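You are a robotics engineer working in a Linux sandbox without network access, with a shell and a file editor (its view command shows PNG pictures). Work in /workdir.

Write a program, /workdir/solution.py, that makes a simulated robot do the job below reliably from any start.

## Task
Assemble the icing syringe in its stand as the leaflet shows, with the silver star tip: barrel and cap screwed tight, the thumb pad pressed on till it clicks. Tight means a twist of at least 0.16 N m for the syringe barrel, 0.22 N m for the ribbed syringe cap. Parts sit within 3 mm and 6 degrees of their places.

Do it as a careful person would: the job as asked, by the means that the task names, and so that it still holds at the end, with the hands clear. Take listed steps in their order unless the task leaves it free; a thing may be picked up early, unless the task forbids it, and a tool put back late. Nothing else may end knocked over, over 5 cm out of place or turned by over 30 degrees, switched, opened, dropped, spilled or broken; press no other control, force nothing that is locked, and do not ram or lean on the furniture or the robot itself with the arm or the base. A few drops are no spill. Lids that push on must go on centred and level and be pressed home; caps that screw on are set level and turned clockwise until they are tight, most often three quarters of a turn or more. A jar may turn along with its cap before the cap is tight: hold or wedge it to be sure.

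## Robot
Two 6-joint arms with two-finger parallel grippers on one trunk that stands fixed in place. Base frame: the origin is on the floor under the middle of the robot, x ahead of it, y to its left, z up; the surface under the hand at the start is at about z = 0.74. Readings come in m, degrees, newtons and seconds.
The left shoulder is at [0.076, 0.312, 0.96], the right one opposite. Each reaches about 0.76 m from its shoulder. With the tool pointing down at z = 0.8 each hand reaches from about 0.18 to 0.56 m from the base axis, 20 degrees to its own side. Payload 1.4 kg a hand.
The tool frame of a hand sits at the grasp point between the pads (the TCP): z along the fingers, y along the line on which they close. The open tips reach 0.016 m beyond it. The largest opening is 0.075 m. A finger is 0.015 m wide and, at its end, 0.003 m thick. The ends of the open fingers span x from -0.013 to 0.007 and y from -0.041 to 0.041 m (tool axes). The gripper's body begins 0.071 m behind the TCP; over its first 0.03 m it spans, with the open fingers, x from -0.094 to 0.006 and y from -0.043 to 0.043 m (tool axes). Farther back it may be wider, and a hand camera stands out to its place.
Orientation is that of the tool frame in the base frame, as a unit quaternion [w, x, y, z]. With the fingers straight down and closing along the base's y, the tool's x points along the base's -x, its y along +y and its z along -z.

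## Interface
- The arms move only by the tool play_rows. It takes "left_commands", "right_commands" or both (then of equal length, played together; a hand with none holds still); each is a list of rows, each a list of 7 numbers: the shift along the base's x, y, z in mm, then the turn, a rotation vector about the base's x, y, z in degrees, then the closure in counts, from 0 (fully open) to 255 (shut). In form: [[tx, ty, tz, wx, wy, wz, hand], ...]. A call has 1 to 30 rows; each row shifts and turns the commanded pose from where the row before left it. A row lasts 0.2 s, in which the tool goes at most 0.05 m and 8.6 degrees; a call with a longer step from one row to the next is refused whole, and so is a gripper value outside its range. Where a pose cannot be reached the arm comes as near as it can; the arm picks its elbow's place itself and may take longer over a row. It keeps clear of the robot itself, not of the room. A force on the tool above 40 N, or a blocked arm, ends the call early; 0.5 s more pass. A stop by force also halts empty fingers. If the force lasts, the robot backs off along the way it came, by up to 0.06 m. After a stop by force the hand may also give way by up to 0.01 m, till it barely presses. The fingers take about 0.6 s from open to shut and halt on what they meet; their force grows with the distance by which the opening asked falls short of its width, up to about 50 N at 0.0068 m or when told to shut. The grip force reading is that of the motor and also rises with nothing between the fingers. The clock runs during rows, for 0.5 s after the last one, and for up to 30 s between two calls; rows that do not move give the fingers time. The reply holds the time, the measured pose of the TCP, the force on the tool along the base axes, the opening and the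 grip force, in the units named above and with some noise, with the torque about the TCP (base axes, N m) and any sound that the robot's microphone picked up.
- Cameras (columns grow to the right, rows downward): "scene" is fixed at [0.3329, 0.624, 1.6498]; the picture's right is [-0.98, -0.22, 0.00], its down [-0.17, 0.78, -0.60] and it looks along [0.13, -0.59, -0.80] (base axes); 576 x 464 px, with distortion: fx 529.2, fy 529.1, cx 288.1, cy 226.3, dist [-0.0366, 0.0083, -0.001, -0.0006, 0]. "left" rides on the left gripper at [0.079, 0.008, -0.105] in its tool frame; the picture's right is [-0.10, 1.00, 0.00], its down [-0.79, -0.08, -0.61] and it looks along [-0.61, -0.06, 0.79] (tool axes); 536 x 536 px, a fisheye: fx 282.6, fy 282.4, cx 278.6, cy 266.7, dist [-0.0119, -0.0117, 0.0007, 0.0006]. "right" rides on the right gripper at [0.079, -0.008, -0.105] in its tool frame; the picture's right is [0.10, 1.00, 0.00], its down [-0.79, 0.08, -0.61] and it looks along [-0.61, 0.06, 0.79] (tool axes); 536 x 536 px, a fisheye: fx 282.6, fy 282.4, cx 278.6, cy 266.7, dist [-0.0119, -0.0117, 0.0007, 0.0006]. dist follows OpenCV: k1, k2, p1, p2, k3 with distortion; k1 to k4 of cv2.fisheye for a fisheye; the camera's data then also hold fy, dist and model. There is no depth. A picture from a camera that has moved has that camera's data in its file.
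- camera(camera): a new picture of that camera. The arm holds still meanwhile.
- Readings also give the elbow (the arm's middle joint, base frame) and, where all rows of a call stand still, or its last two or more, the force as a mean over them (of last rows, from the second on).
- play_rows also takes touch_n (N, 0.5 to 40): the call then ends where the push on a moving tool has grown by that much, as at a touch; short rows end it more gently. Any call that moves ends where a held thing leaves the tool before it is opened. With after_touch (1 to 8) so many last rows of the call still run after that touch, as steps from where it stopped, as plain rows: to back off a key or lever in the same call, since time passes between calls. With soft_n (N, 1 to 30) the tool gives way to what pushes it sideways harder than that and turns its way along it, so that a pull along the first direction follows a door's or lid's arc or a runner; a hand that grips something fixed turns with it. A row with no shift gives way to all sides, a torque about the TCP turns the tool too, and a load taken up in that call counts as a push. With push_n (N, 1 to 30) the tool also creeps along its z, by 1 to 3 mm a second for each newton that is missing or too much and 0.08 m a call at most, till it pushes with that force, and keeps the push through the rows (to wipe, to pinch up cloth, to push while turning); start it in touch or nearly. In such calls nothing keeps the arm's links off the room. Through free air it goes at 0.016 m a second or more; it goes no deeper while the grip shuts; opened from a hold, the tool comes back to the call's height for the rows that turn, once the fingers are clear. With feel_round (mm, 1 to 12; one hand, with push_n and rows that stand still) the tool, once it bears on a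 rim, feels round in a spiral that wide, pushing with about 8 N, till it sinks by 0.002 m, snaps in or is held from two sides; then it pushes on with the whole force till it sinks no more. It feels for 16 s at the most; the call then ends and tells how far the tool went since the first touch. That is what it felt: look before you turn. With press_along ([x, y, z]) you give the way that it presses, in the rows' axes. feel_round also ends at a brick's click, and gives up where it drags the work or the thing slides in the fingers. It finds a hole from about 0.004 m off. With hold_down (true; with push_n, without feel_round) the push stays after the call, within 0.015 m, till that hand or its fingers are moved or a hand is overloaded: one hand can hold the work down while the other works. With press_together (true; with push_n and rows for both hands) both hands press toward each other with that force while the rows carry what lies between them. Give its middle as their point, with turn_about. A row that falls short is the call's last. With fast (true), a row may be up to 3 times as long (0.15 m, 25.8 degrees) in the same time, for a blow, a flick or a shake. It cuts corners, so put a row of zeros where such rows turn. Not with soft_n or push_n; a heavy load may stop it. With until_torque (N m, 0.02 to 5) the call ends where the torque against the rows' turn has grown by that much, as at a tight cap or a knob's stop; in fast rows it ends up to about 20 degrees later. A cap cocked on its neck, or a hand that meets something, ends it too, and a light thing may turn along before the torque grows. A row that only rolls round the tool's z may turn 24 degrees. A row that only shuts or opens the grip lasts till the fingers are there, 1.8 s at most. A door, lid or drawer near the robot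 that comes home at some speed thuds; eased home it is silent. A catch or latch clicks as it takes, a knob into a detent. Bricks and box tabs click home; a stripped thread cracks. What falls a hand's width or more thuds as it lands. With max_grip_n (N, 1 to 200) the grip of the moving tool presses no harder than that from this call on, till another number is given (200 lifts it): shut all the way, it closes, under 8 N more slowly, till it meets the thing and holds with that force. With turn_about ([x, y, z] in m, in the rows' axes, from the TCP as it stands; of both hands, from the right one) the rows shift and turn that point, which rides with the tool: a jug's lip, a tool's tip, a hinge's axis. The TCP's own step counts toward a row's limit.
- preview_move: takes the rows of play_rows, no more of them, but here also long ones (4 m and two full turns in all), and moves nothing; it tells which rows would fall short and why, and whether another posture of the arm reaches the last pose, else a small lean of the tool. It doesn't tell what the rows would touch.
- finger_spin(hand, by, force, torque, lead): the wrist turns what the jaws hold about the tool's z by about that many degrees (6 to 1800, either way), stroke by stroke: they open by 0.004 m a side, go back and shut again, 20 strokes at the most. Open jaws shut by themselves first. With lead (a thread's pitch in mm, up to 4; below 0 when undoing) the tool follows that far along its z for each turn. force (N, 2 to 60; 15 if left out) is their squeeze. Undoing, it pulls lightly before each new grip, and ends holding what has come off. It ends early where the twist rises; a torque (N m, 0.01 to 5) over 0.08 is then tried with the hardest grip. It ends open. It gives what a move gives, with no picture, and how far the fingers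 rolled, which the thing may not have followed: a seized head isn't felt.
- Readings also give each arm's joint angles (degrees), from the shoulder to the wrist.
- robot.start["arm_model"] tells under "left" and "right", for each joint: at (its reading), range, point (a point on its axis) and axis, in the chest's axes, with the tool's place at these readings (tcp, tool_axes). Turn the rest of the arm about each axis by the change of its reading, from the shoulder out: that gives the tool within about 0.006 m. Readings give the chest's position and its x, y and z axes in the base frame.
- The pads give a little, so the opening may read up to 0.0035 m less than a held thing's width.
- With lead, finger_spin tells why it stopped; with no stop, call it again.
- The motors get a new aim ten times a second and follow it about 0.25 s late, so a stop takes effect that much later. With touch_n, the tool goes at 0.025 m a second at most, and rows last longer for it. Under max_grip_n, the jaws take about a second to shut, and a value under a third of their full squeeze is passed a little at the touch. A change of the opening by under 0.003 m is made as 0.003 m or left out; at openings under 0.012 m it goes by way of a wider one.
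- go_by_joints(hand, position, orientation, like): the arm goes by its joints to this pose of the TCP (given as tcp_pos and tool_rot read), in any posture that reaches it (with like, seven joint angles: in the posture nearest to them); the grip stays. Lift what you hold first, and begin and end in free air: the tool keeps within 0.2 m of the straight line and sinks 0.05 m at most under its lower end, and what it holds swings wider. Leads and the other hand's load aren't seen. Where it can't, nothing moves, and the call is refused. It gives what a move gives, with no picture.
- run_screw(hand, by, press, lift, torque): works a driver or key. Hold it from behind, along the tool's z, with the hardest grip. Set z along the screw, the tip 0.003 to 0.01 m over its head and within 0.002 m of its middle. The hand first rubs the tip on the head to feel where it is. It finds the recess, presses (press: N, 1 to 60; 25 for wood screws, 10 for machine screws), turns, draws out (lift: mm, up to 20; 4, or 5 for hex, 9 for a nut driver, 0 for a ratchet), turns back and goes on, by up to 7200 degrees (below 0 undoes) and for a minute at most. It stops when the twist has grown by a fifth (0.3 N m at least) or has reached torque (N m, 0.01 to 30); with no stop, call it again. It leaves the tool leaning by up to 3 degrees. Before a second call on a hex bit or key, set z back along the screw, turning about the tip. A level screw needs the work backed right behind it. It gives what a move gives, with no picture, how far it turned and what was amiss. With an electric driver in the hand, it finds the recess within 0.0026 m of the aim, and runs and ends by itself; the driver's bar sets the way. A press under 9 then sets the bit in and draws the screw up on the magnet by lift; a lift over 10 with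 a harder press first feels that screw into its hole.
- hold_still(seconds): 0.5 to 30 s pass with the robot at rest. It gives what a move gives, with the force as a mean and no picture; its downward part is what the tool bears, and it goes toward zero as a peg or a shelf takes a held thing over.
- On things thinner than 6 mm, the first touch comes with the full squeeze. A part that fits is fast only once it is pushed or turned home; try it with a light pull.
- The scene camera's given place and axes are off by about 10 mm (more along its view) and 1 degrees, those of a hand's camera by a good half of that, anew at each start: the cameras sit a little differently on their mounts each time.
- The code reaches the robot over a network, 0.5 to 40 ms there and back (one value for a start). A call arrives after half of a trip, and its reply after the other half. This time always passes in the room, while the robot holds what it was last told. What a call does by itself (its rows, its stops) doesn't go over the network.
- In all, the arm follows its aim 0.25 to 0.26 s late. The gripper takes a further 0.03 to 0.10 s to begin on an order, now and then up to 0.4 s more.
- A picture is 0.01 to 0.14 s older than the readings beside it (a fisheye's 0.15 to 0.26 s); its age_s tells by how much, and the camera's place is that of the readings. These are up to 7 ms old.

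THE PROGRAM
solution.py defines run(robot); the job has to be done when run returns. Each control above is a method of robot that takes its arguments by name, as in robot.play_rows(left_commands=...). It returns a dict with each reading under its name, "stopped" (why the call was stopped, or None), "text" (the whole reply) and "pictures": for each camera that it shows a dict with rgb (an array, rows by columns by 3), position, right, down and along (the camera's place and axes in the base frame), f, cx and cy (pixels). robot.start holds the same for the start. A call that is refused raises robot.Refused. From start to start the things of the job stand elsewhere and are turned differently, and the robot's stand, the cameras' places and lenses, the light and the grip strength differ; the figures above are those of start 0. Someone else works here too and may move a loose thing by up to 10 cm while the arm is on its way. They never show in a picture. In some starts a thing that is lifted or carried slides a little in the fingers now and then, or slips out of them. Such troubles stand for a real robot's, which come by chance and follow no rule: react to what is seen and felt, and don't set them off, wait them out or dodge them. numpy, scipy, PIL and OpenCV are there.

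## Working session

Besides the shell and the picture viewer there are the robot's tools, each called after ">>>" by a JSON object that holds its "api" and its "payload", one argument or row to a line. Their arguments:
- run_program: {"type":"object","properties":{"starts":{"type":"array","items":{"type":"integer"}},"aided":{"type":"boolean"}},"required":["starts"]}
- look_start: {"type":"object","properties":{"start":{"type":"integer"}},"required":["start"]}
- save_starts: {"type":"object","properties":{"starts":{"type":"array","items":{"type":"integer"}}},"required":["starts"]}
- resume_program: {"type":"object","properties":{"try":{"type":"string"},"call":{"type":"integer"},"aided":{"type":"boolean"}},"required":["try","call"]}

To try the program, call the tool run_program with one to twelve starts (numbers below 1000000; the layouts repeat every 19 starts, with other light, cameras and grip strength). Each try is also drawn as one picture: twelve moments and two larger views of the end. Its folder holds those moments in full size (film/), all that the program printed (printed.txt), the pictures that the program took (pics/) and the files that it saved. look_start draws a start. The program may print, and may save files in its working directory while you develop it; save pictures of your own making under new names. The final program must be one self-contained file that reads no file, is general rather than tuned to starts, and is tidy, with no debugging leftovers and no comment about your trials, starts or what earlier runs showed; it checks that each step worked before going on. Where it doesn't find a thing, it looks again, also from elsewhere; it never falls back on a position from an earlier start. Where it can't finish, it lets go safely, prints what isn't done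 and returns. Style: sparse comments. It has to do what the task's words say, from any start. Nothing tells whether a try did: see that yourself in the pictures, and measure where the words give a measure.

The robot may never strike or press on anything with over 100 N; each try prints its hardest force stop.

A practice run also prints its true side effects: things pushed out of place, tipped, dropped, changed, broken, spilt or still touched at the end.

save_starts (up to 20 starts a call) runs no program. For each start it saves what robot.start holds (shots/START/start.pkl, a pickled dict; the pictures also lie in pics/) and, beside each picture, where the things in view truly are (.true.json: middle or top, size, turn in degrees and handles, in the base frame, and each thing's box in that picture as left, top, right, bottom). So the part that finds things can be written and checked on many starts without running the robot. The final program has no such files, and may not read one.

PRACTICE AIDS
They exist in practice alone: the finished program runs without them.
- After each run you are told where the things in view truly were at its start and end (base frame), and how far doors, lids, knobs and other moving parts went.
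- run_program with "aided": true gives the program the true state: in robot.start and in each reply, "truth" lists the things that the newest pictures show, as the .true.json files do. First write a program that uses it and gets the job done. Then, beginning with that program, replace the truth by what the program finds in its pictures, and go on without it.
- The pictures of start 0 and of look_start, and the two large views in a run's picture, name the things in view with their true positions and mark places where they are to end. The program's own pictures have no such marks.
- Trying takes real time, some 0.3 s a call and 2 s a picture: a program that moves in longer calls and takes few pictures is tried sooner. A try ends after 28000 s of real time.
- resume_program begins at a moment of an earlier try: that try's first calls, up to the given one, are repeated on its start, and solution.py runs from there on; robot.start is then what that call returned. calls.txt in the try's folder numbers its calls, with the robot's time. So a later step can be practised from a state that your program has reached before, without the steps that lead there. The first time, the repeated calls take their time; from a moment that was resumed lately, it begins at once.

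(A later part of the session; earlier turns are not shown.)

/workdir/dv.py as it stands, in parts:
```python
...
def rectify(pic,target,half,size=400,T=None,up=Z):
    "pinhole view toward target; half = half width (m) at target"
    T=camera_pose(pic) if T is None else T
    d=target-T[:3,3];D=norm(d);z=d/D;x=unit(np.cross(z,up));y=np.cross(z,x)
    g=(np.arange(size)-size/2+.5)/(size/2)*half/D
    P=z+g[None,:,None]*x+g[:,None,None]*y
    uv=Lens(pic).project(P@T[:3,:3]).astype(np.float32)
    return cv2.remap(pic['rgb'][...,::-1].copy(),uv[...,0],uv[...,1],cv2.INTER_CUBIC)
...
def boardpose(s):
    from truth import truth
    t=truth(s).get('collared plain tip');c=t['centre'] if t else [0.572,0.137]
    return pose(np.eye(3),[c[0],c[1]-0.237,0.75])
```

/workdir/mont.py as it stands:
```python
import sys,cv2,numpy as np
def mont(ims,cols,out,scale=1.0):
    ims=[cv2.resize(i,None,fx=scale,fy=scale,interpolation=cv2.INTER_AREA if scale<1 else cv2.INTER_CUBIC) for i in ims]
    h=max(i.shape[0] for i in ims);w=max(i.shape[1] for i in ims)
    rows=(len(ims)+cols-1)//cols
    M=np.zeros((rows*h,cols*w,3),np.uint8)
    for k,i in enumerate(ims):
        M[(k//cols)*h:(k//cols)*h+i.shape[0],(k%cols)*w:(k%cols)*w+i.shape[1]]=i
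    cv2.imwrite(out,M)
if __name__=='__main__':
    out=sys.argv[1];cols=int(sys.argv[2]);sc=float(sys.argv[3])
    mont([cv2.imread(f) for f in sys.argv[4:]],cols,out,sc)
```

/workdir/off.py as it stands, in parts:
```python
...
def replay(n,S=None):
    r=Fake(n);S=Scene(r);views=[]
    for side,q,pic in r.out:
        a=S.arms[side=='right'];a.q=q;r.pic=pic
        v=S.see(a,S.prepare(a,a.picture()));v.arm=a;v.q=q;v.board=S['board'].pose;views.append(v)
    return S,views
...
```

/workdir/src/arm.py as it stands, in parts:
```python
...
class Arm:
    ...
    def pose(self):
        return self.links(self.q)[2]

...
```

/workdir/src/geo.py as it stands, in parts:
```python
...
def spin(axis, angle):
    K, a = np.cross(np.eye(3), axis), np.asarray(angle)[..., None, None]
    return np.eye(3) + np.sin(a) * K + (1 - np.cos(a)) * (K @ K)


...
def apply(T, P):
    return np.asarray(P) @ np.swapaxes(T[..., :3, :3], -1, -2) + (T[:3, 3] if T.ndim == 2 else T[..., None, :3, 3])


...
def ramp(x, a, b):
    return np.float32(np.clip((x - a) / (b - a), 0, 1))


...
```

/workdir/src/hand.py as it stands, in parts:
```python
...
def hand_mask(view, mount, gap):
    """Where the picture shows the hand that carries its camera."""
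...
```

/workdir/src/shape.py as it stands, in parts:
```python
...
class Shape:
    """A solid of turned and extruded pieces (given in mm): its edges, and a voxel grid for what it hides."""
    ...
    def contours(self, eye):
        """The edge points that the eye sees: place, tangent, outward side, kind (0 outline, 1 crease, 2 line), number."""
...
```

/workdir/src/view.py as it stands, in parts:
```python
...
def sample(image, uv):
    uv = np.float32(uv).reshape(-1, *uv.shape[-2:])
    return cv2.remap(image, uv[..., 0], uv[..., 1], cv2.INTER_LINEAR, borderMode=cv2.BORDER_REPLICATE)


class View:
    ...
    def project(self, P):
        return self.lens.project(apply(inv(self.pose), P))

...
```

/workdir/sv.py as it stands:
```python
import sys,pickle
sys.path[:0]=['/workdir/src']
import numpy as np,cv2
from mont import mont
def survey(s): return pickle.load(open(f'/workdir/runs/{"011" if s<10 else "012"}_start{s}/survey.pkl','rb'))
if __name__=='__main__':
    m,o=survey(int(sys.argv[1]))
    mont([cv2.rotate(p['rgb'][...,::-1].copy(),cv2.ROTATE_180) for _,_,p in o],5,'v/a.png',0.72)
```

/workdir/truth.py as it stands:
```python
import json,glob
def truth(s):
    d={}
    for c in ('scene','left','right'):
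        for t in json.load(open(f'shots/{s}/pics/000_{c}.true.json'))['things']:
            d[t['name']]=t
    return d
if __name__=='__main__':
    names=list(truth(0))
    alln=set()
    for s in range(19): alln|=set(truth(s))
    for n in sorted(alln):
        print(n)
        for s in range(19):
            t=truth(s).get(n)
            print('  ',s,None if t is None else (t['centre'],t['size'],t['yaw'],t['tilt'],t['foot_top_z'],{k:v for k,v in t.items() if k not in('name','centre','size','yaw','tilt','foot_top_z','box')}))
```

View /workdir/v/a.png

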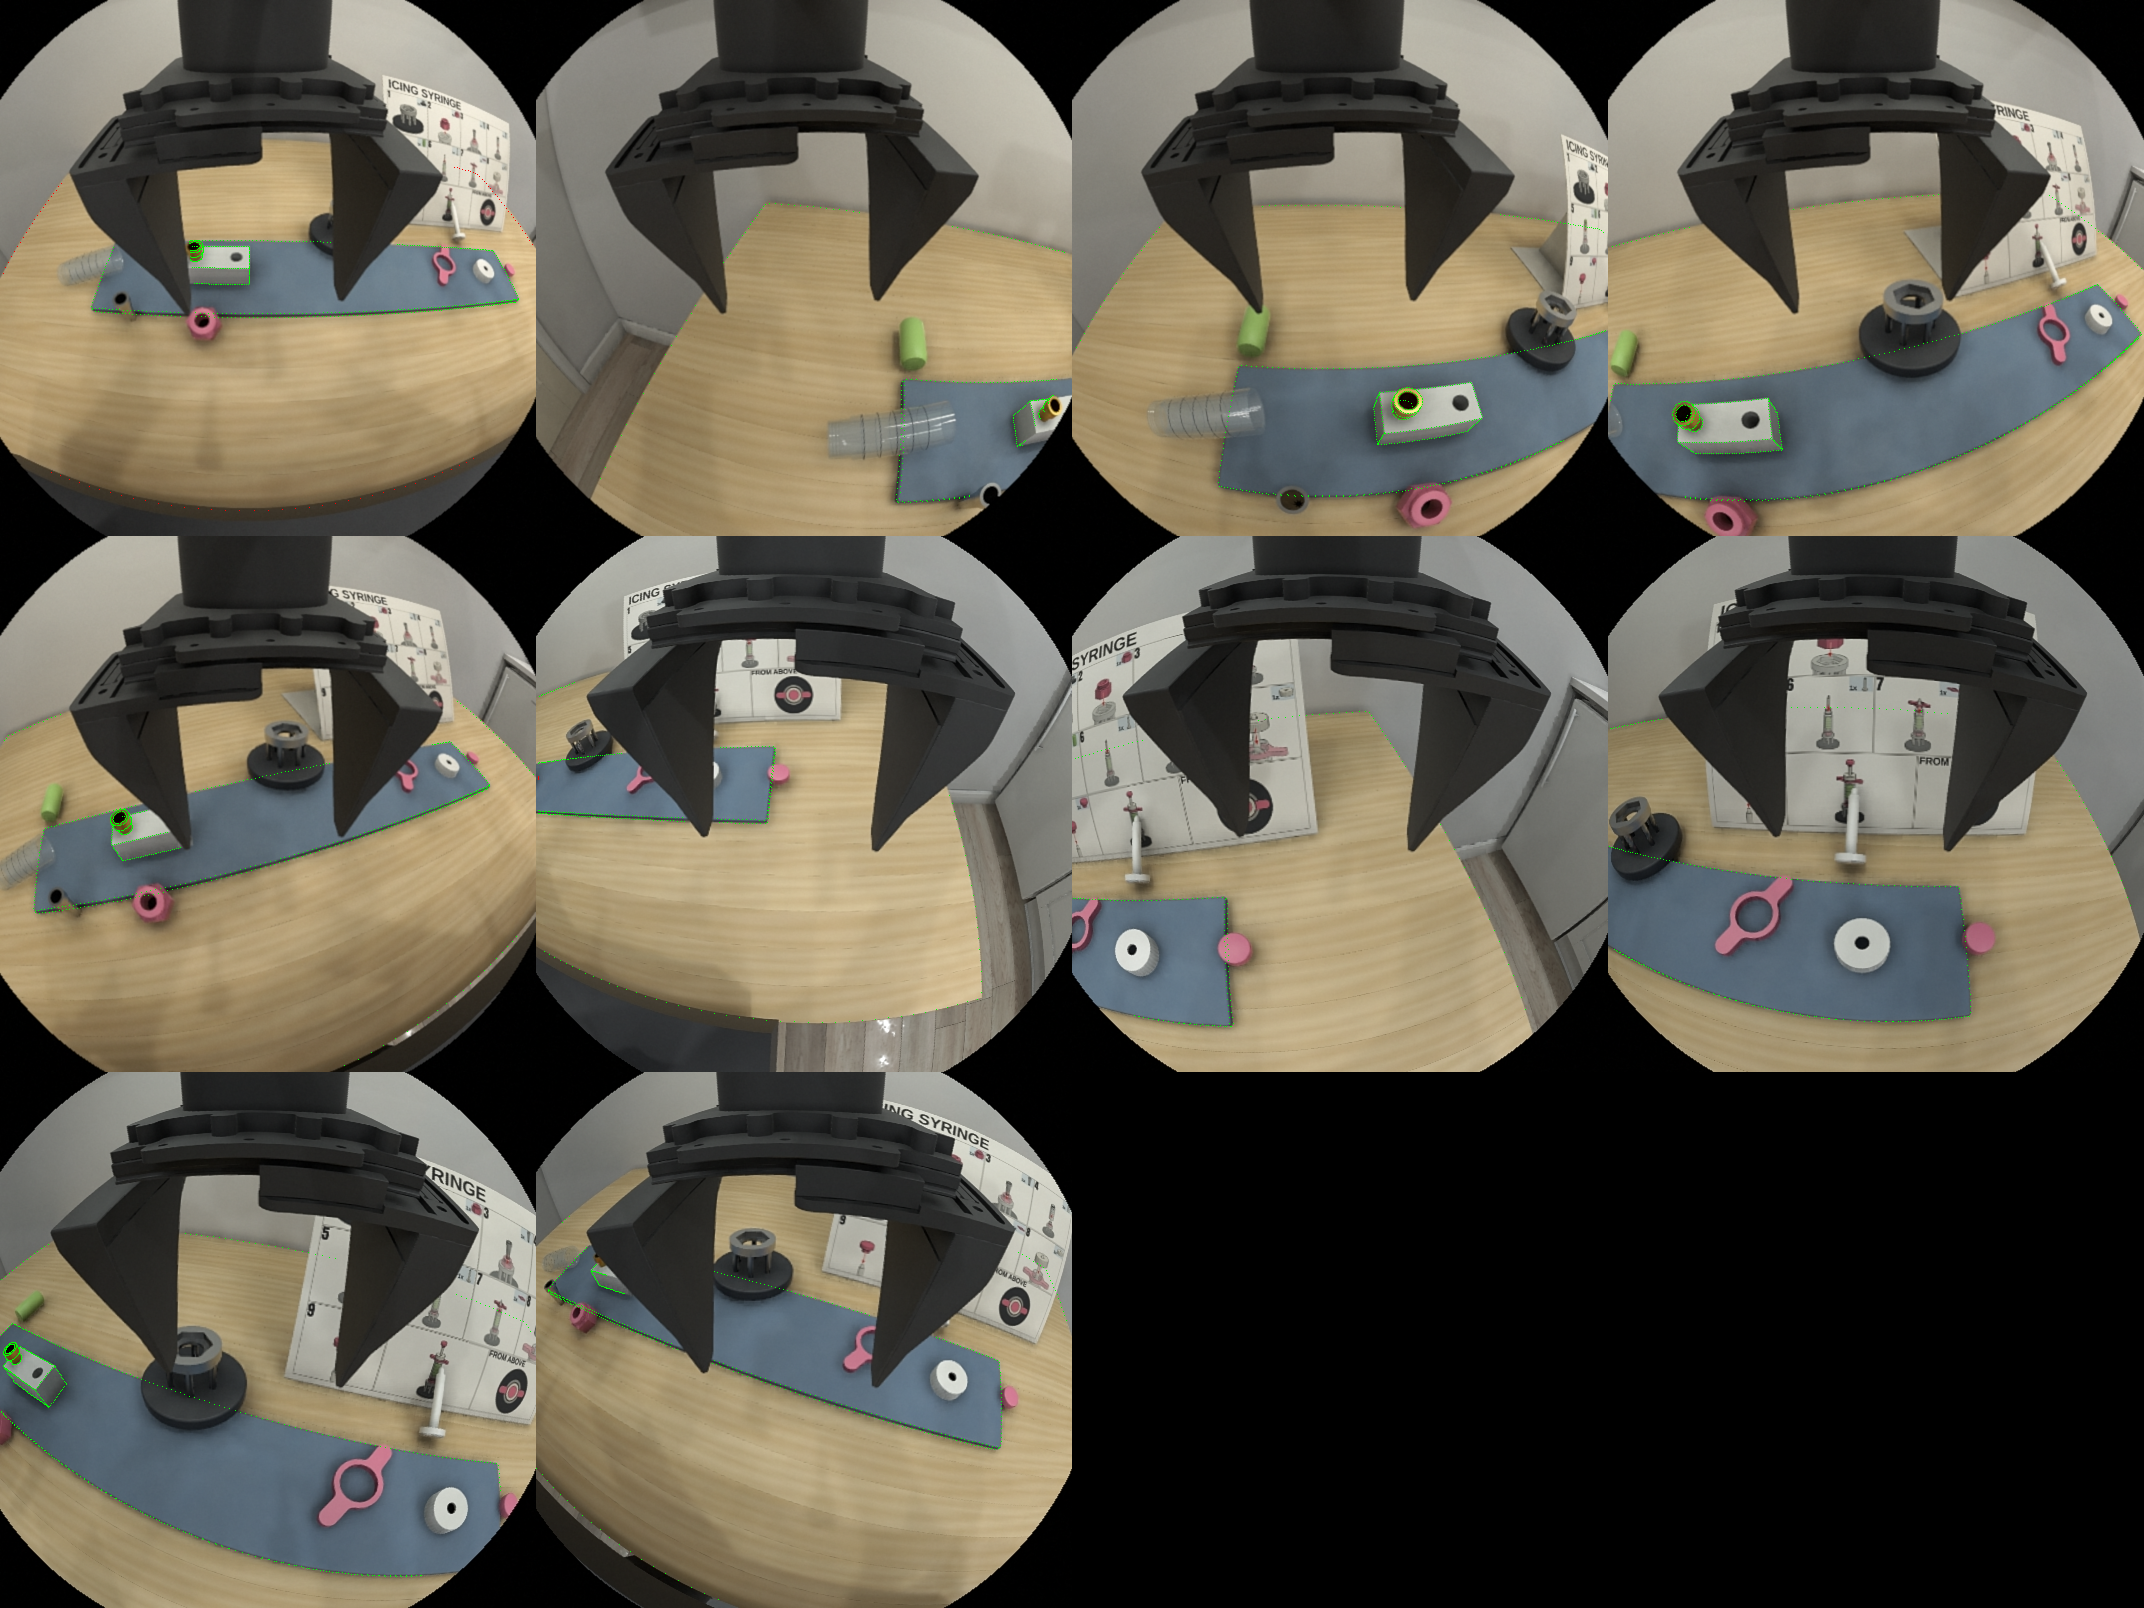

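```bash
cd /workdir; export OMP_NUM_THREADS=1; cat > t8.py <<'E'
from off import *
import copyreg
for n in range(19):
    S,views=replay(n)
    B=S['board'].pose
    from dv import boardpose
    pickle.dump([(v.arm.side,v.arm.cast,v.arm.mount,boardpose(n)@inv(v.board)@v.pose) for v in views],open(f'/tmp/vp{n}.pkl','wb'))
E
python t8.py; cat > ov.py <<'E'
from off import *
from dv import boardpose
def load(n):
    m,out=survey(n);views=[]
    for (side,q,pic),(s,cast,mount,T) in zip(out,pickle.load(open(f'/tmp/vp{n}.pkl','rb'))):
        v=View(pic);v.cast=cast;v.pose=T;v.free*=1-hand_mask(v,mount,OPEN);v.pic=pic;v.side=side;views.append(v)
    return views
E
cat > t9.py <<'E'
from ov import *
from dv import rectify
ims=[]
for n,name in ((12,'collared star tip'),(13,'collared star tip'),(15,'collared star tip'),(0,'collared star tip'),(3,'collared star tip'),(4,'syringe barrel'),(3,'syringe plunger')):
    V=load(n);c=np.array(truth(n)[name]['centre'])
    V=sorted([v for v in V if sample(v.free,v.project(c[None]))[0,0]>.5],key=lambda v:norm(v.pose[:3,3]-c))[:6]
    ims+=[rectify(v.pic,c,.05 if 'tip' in name else .08,200,v.pose) for v in V]+[np.zeros((200,200,3),np.uint8)]*(6-len(V))
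mont(ims,6,'v/a.png')
E
python t9.py
```

```text
(no output)
```

View /workdir/v/a.png

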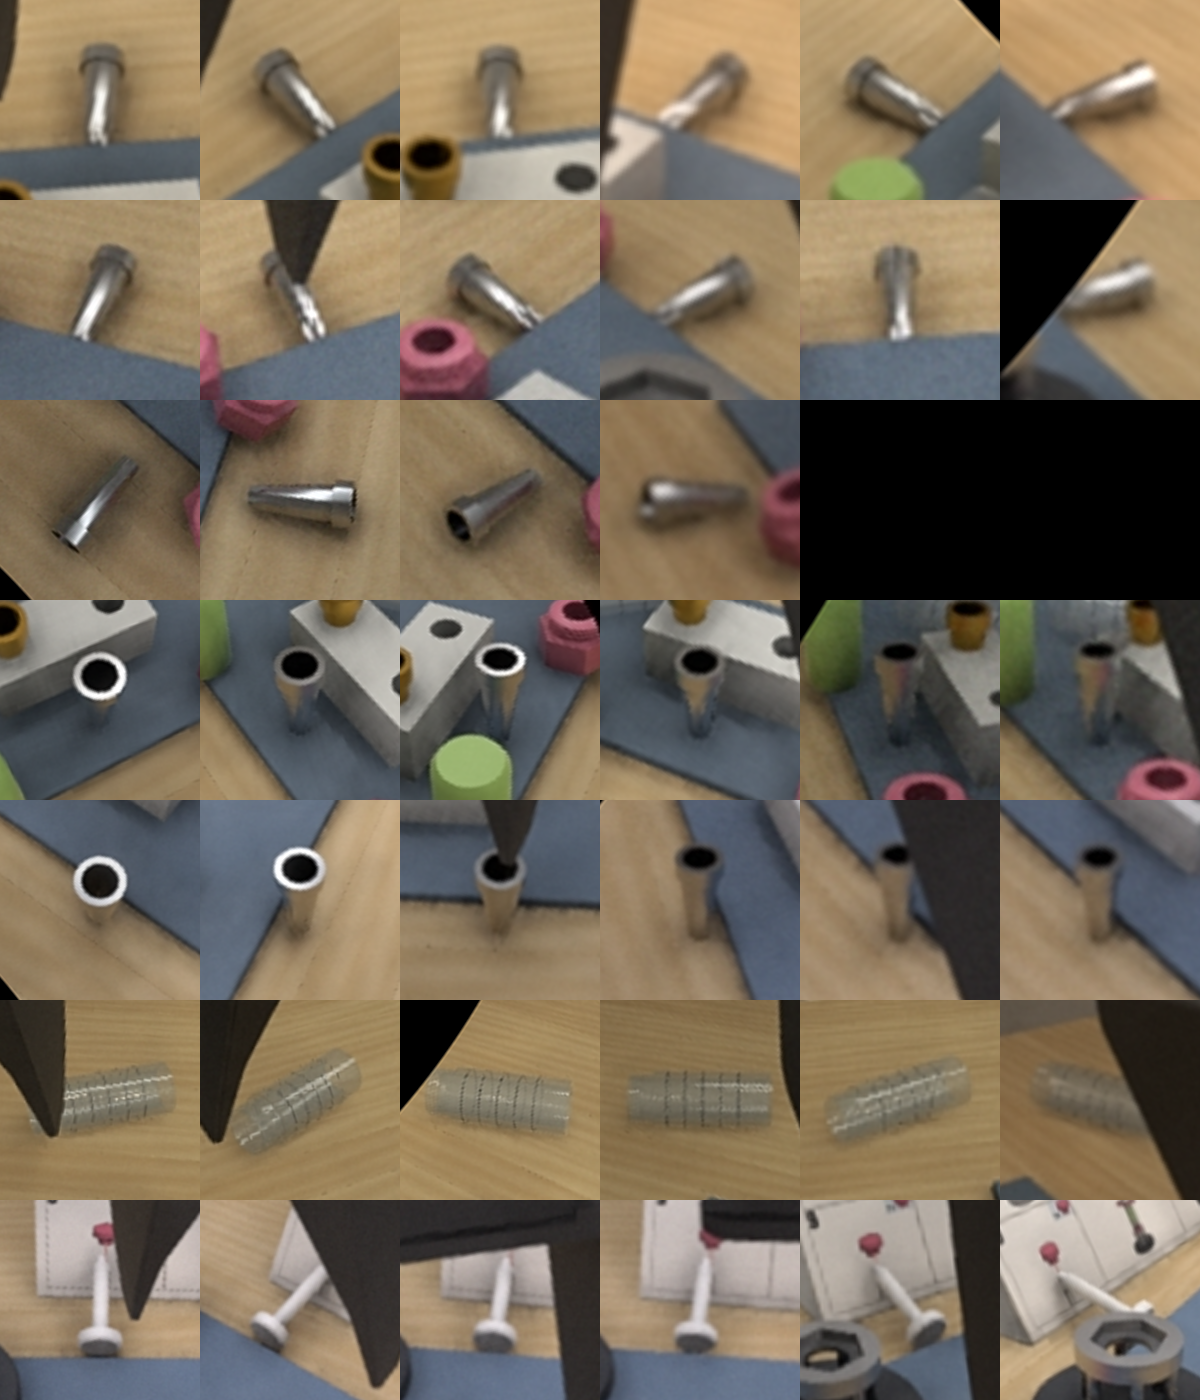

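```bash
cd /workdir; export OMP_NUM_THREADS=1; cat > t9.py <<'E'
from ov import *
def odd(v,B):
    L=np.log(cv2.GaussianBlur(v.image,(0,0),1.0)+12)
    F=np.dstack([L[...,0]-L[...,1],L[...,2]-L[...,1],L[...,1]])
    out=np.ones(L.shape[:2],np.float32)
    for c in('blue','wood'):
        w=v.cue(c)*v.free
        m=np.median(F[w>.9],0)
        d=F-m
        e=np.hypot(d[...,0],d[...,1])
        out*=np.maximum.reduce([ramp(e,.04,.10),ramp(d[...,2],.25,.4),ramp(d[...,2],-.6,-.9)])
    return out
ims=[]
for n,k in ((0,2),(12,2),(13,2),(4,1),(11,2),(16,2)):
    v=load(n)[k];o=odd(v,boardpose(n))*v.free
    ims+=[cv2.rotate(v.rgb[...,::-1].copy(),cv2.ROTATE_180)[200:],cv2.rotate(np.uint8(np.dstack([o]*3)*255),cv2.ROTATE_180)[200:]]
mont(ims,4,'v/a.png',.9)
E
python t9.py
```

```text
(no output)
```

View /workdir/v/a.png

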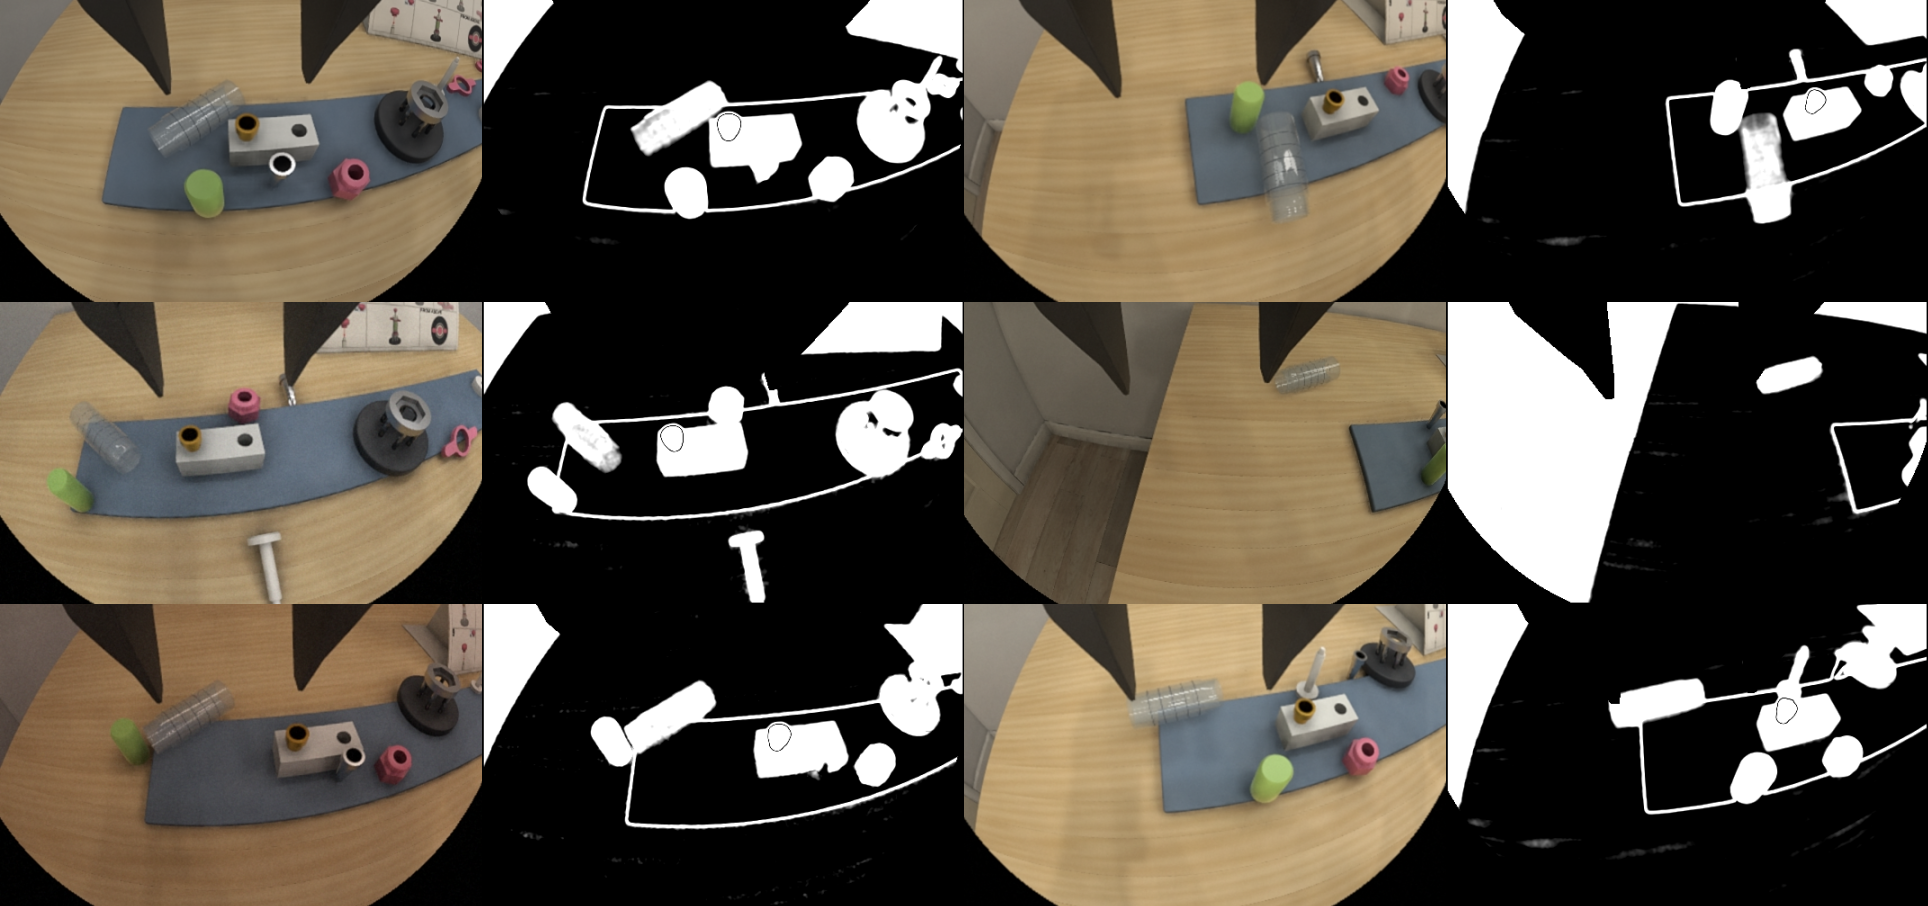

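```bash
cd /workdir; export OMP_NUM_THREADS=1; cat > t9.py <<'E'
from ov import *
V=load(2);c=np.array([0.763,-0.245,0.74])
def sh(run,h,x0): return Shape(prisms=[([(x0,0),(x0+4,0),(x0+run+4,h-2),(x0+run,h)],-210,210)],step=8,voxel=2)
R=spin(Z,rad(-2))@spin(X,rad(90))
ims=[]
for run,h,x0 in((135,265,-96),):
    s=sh(run,h,x0);T=pose(R,c)
    for v in [V[i] for i in (0,3,4,6,7,8)]:
        im=v.rgb[...,::-1].copy()
        P=s.contours(apply(inv(T),v.pose[:3,3]))[0]
        for u,w in v.project(apply(T,P)): cv2.circle(im,(int(u+.5),int(w+.5)),1,(0,0,255),-1)
        ims.append(cv2.rotate(im,cv2.ROTATE_180)[:400])
mont(ims,3,'v/a.png',1.2)
E
python t9.py
```

```text
(no output)
```

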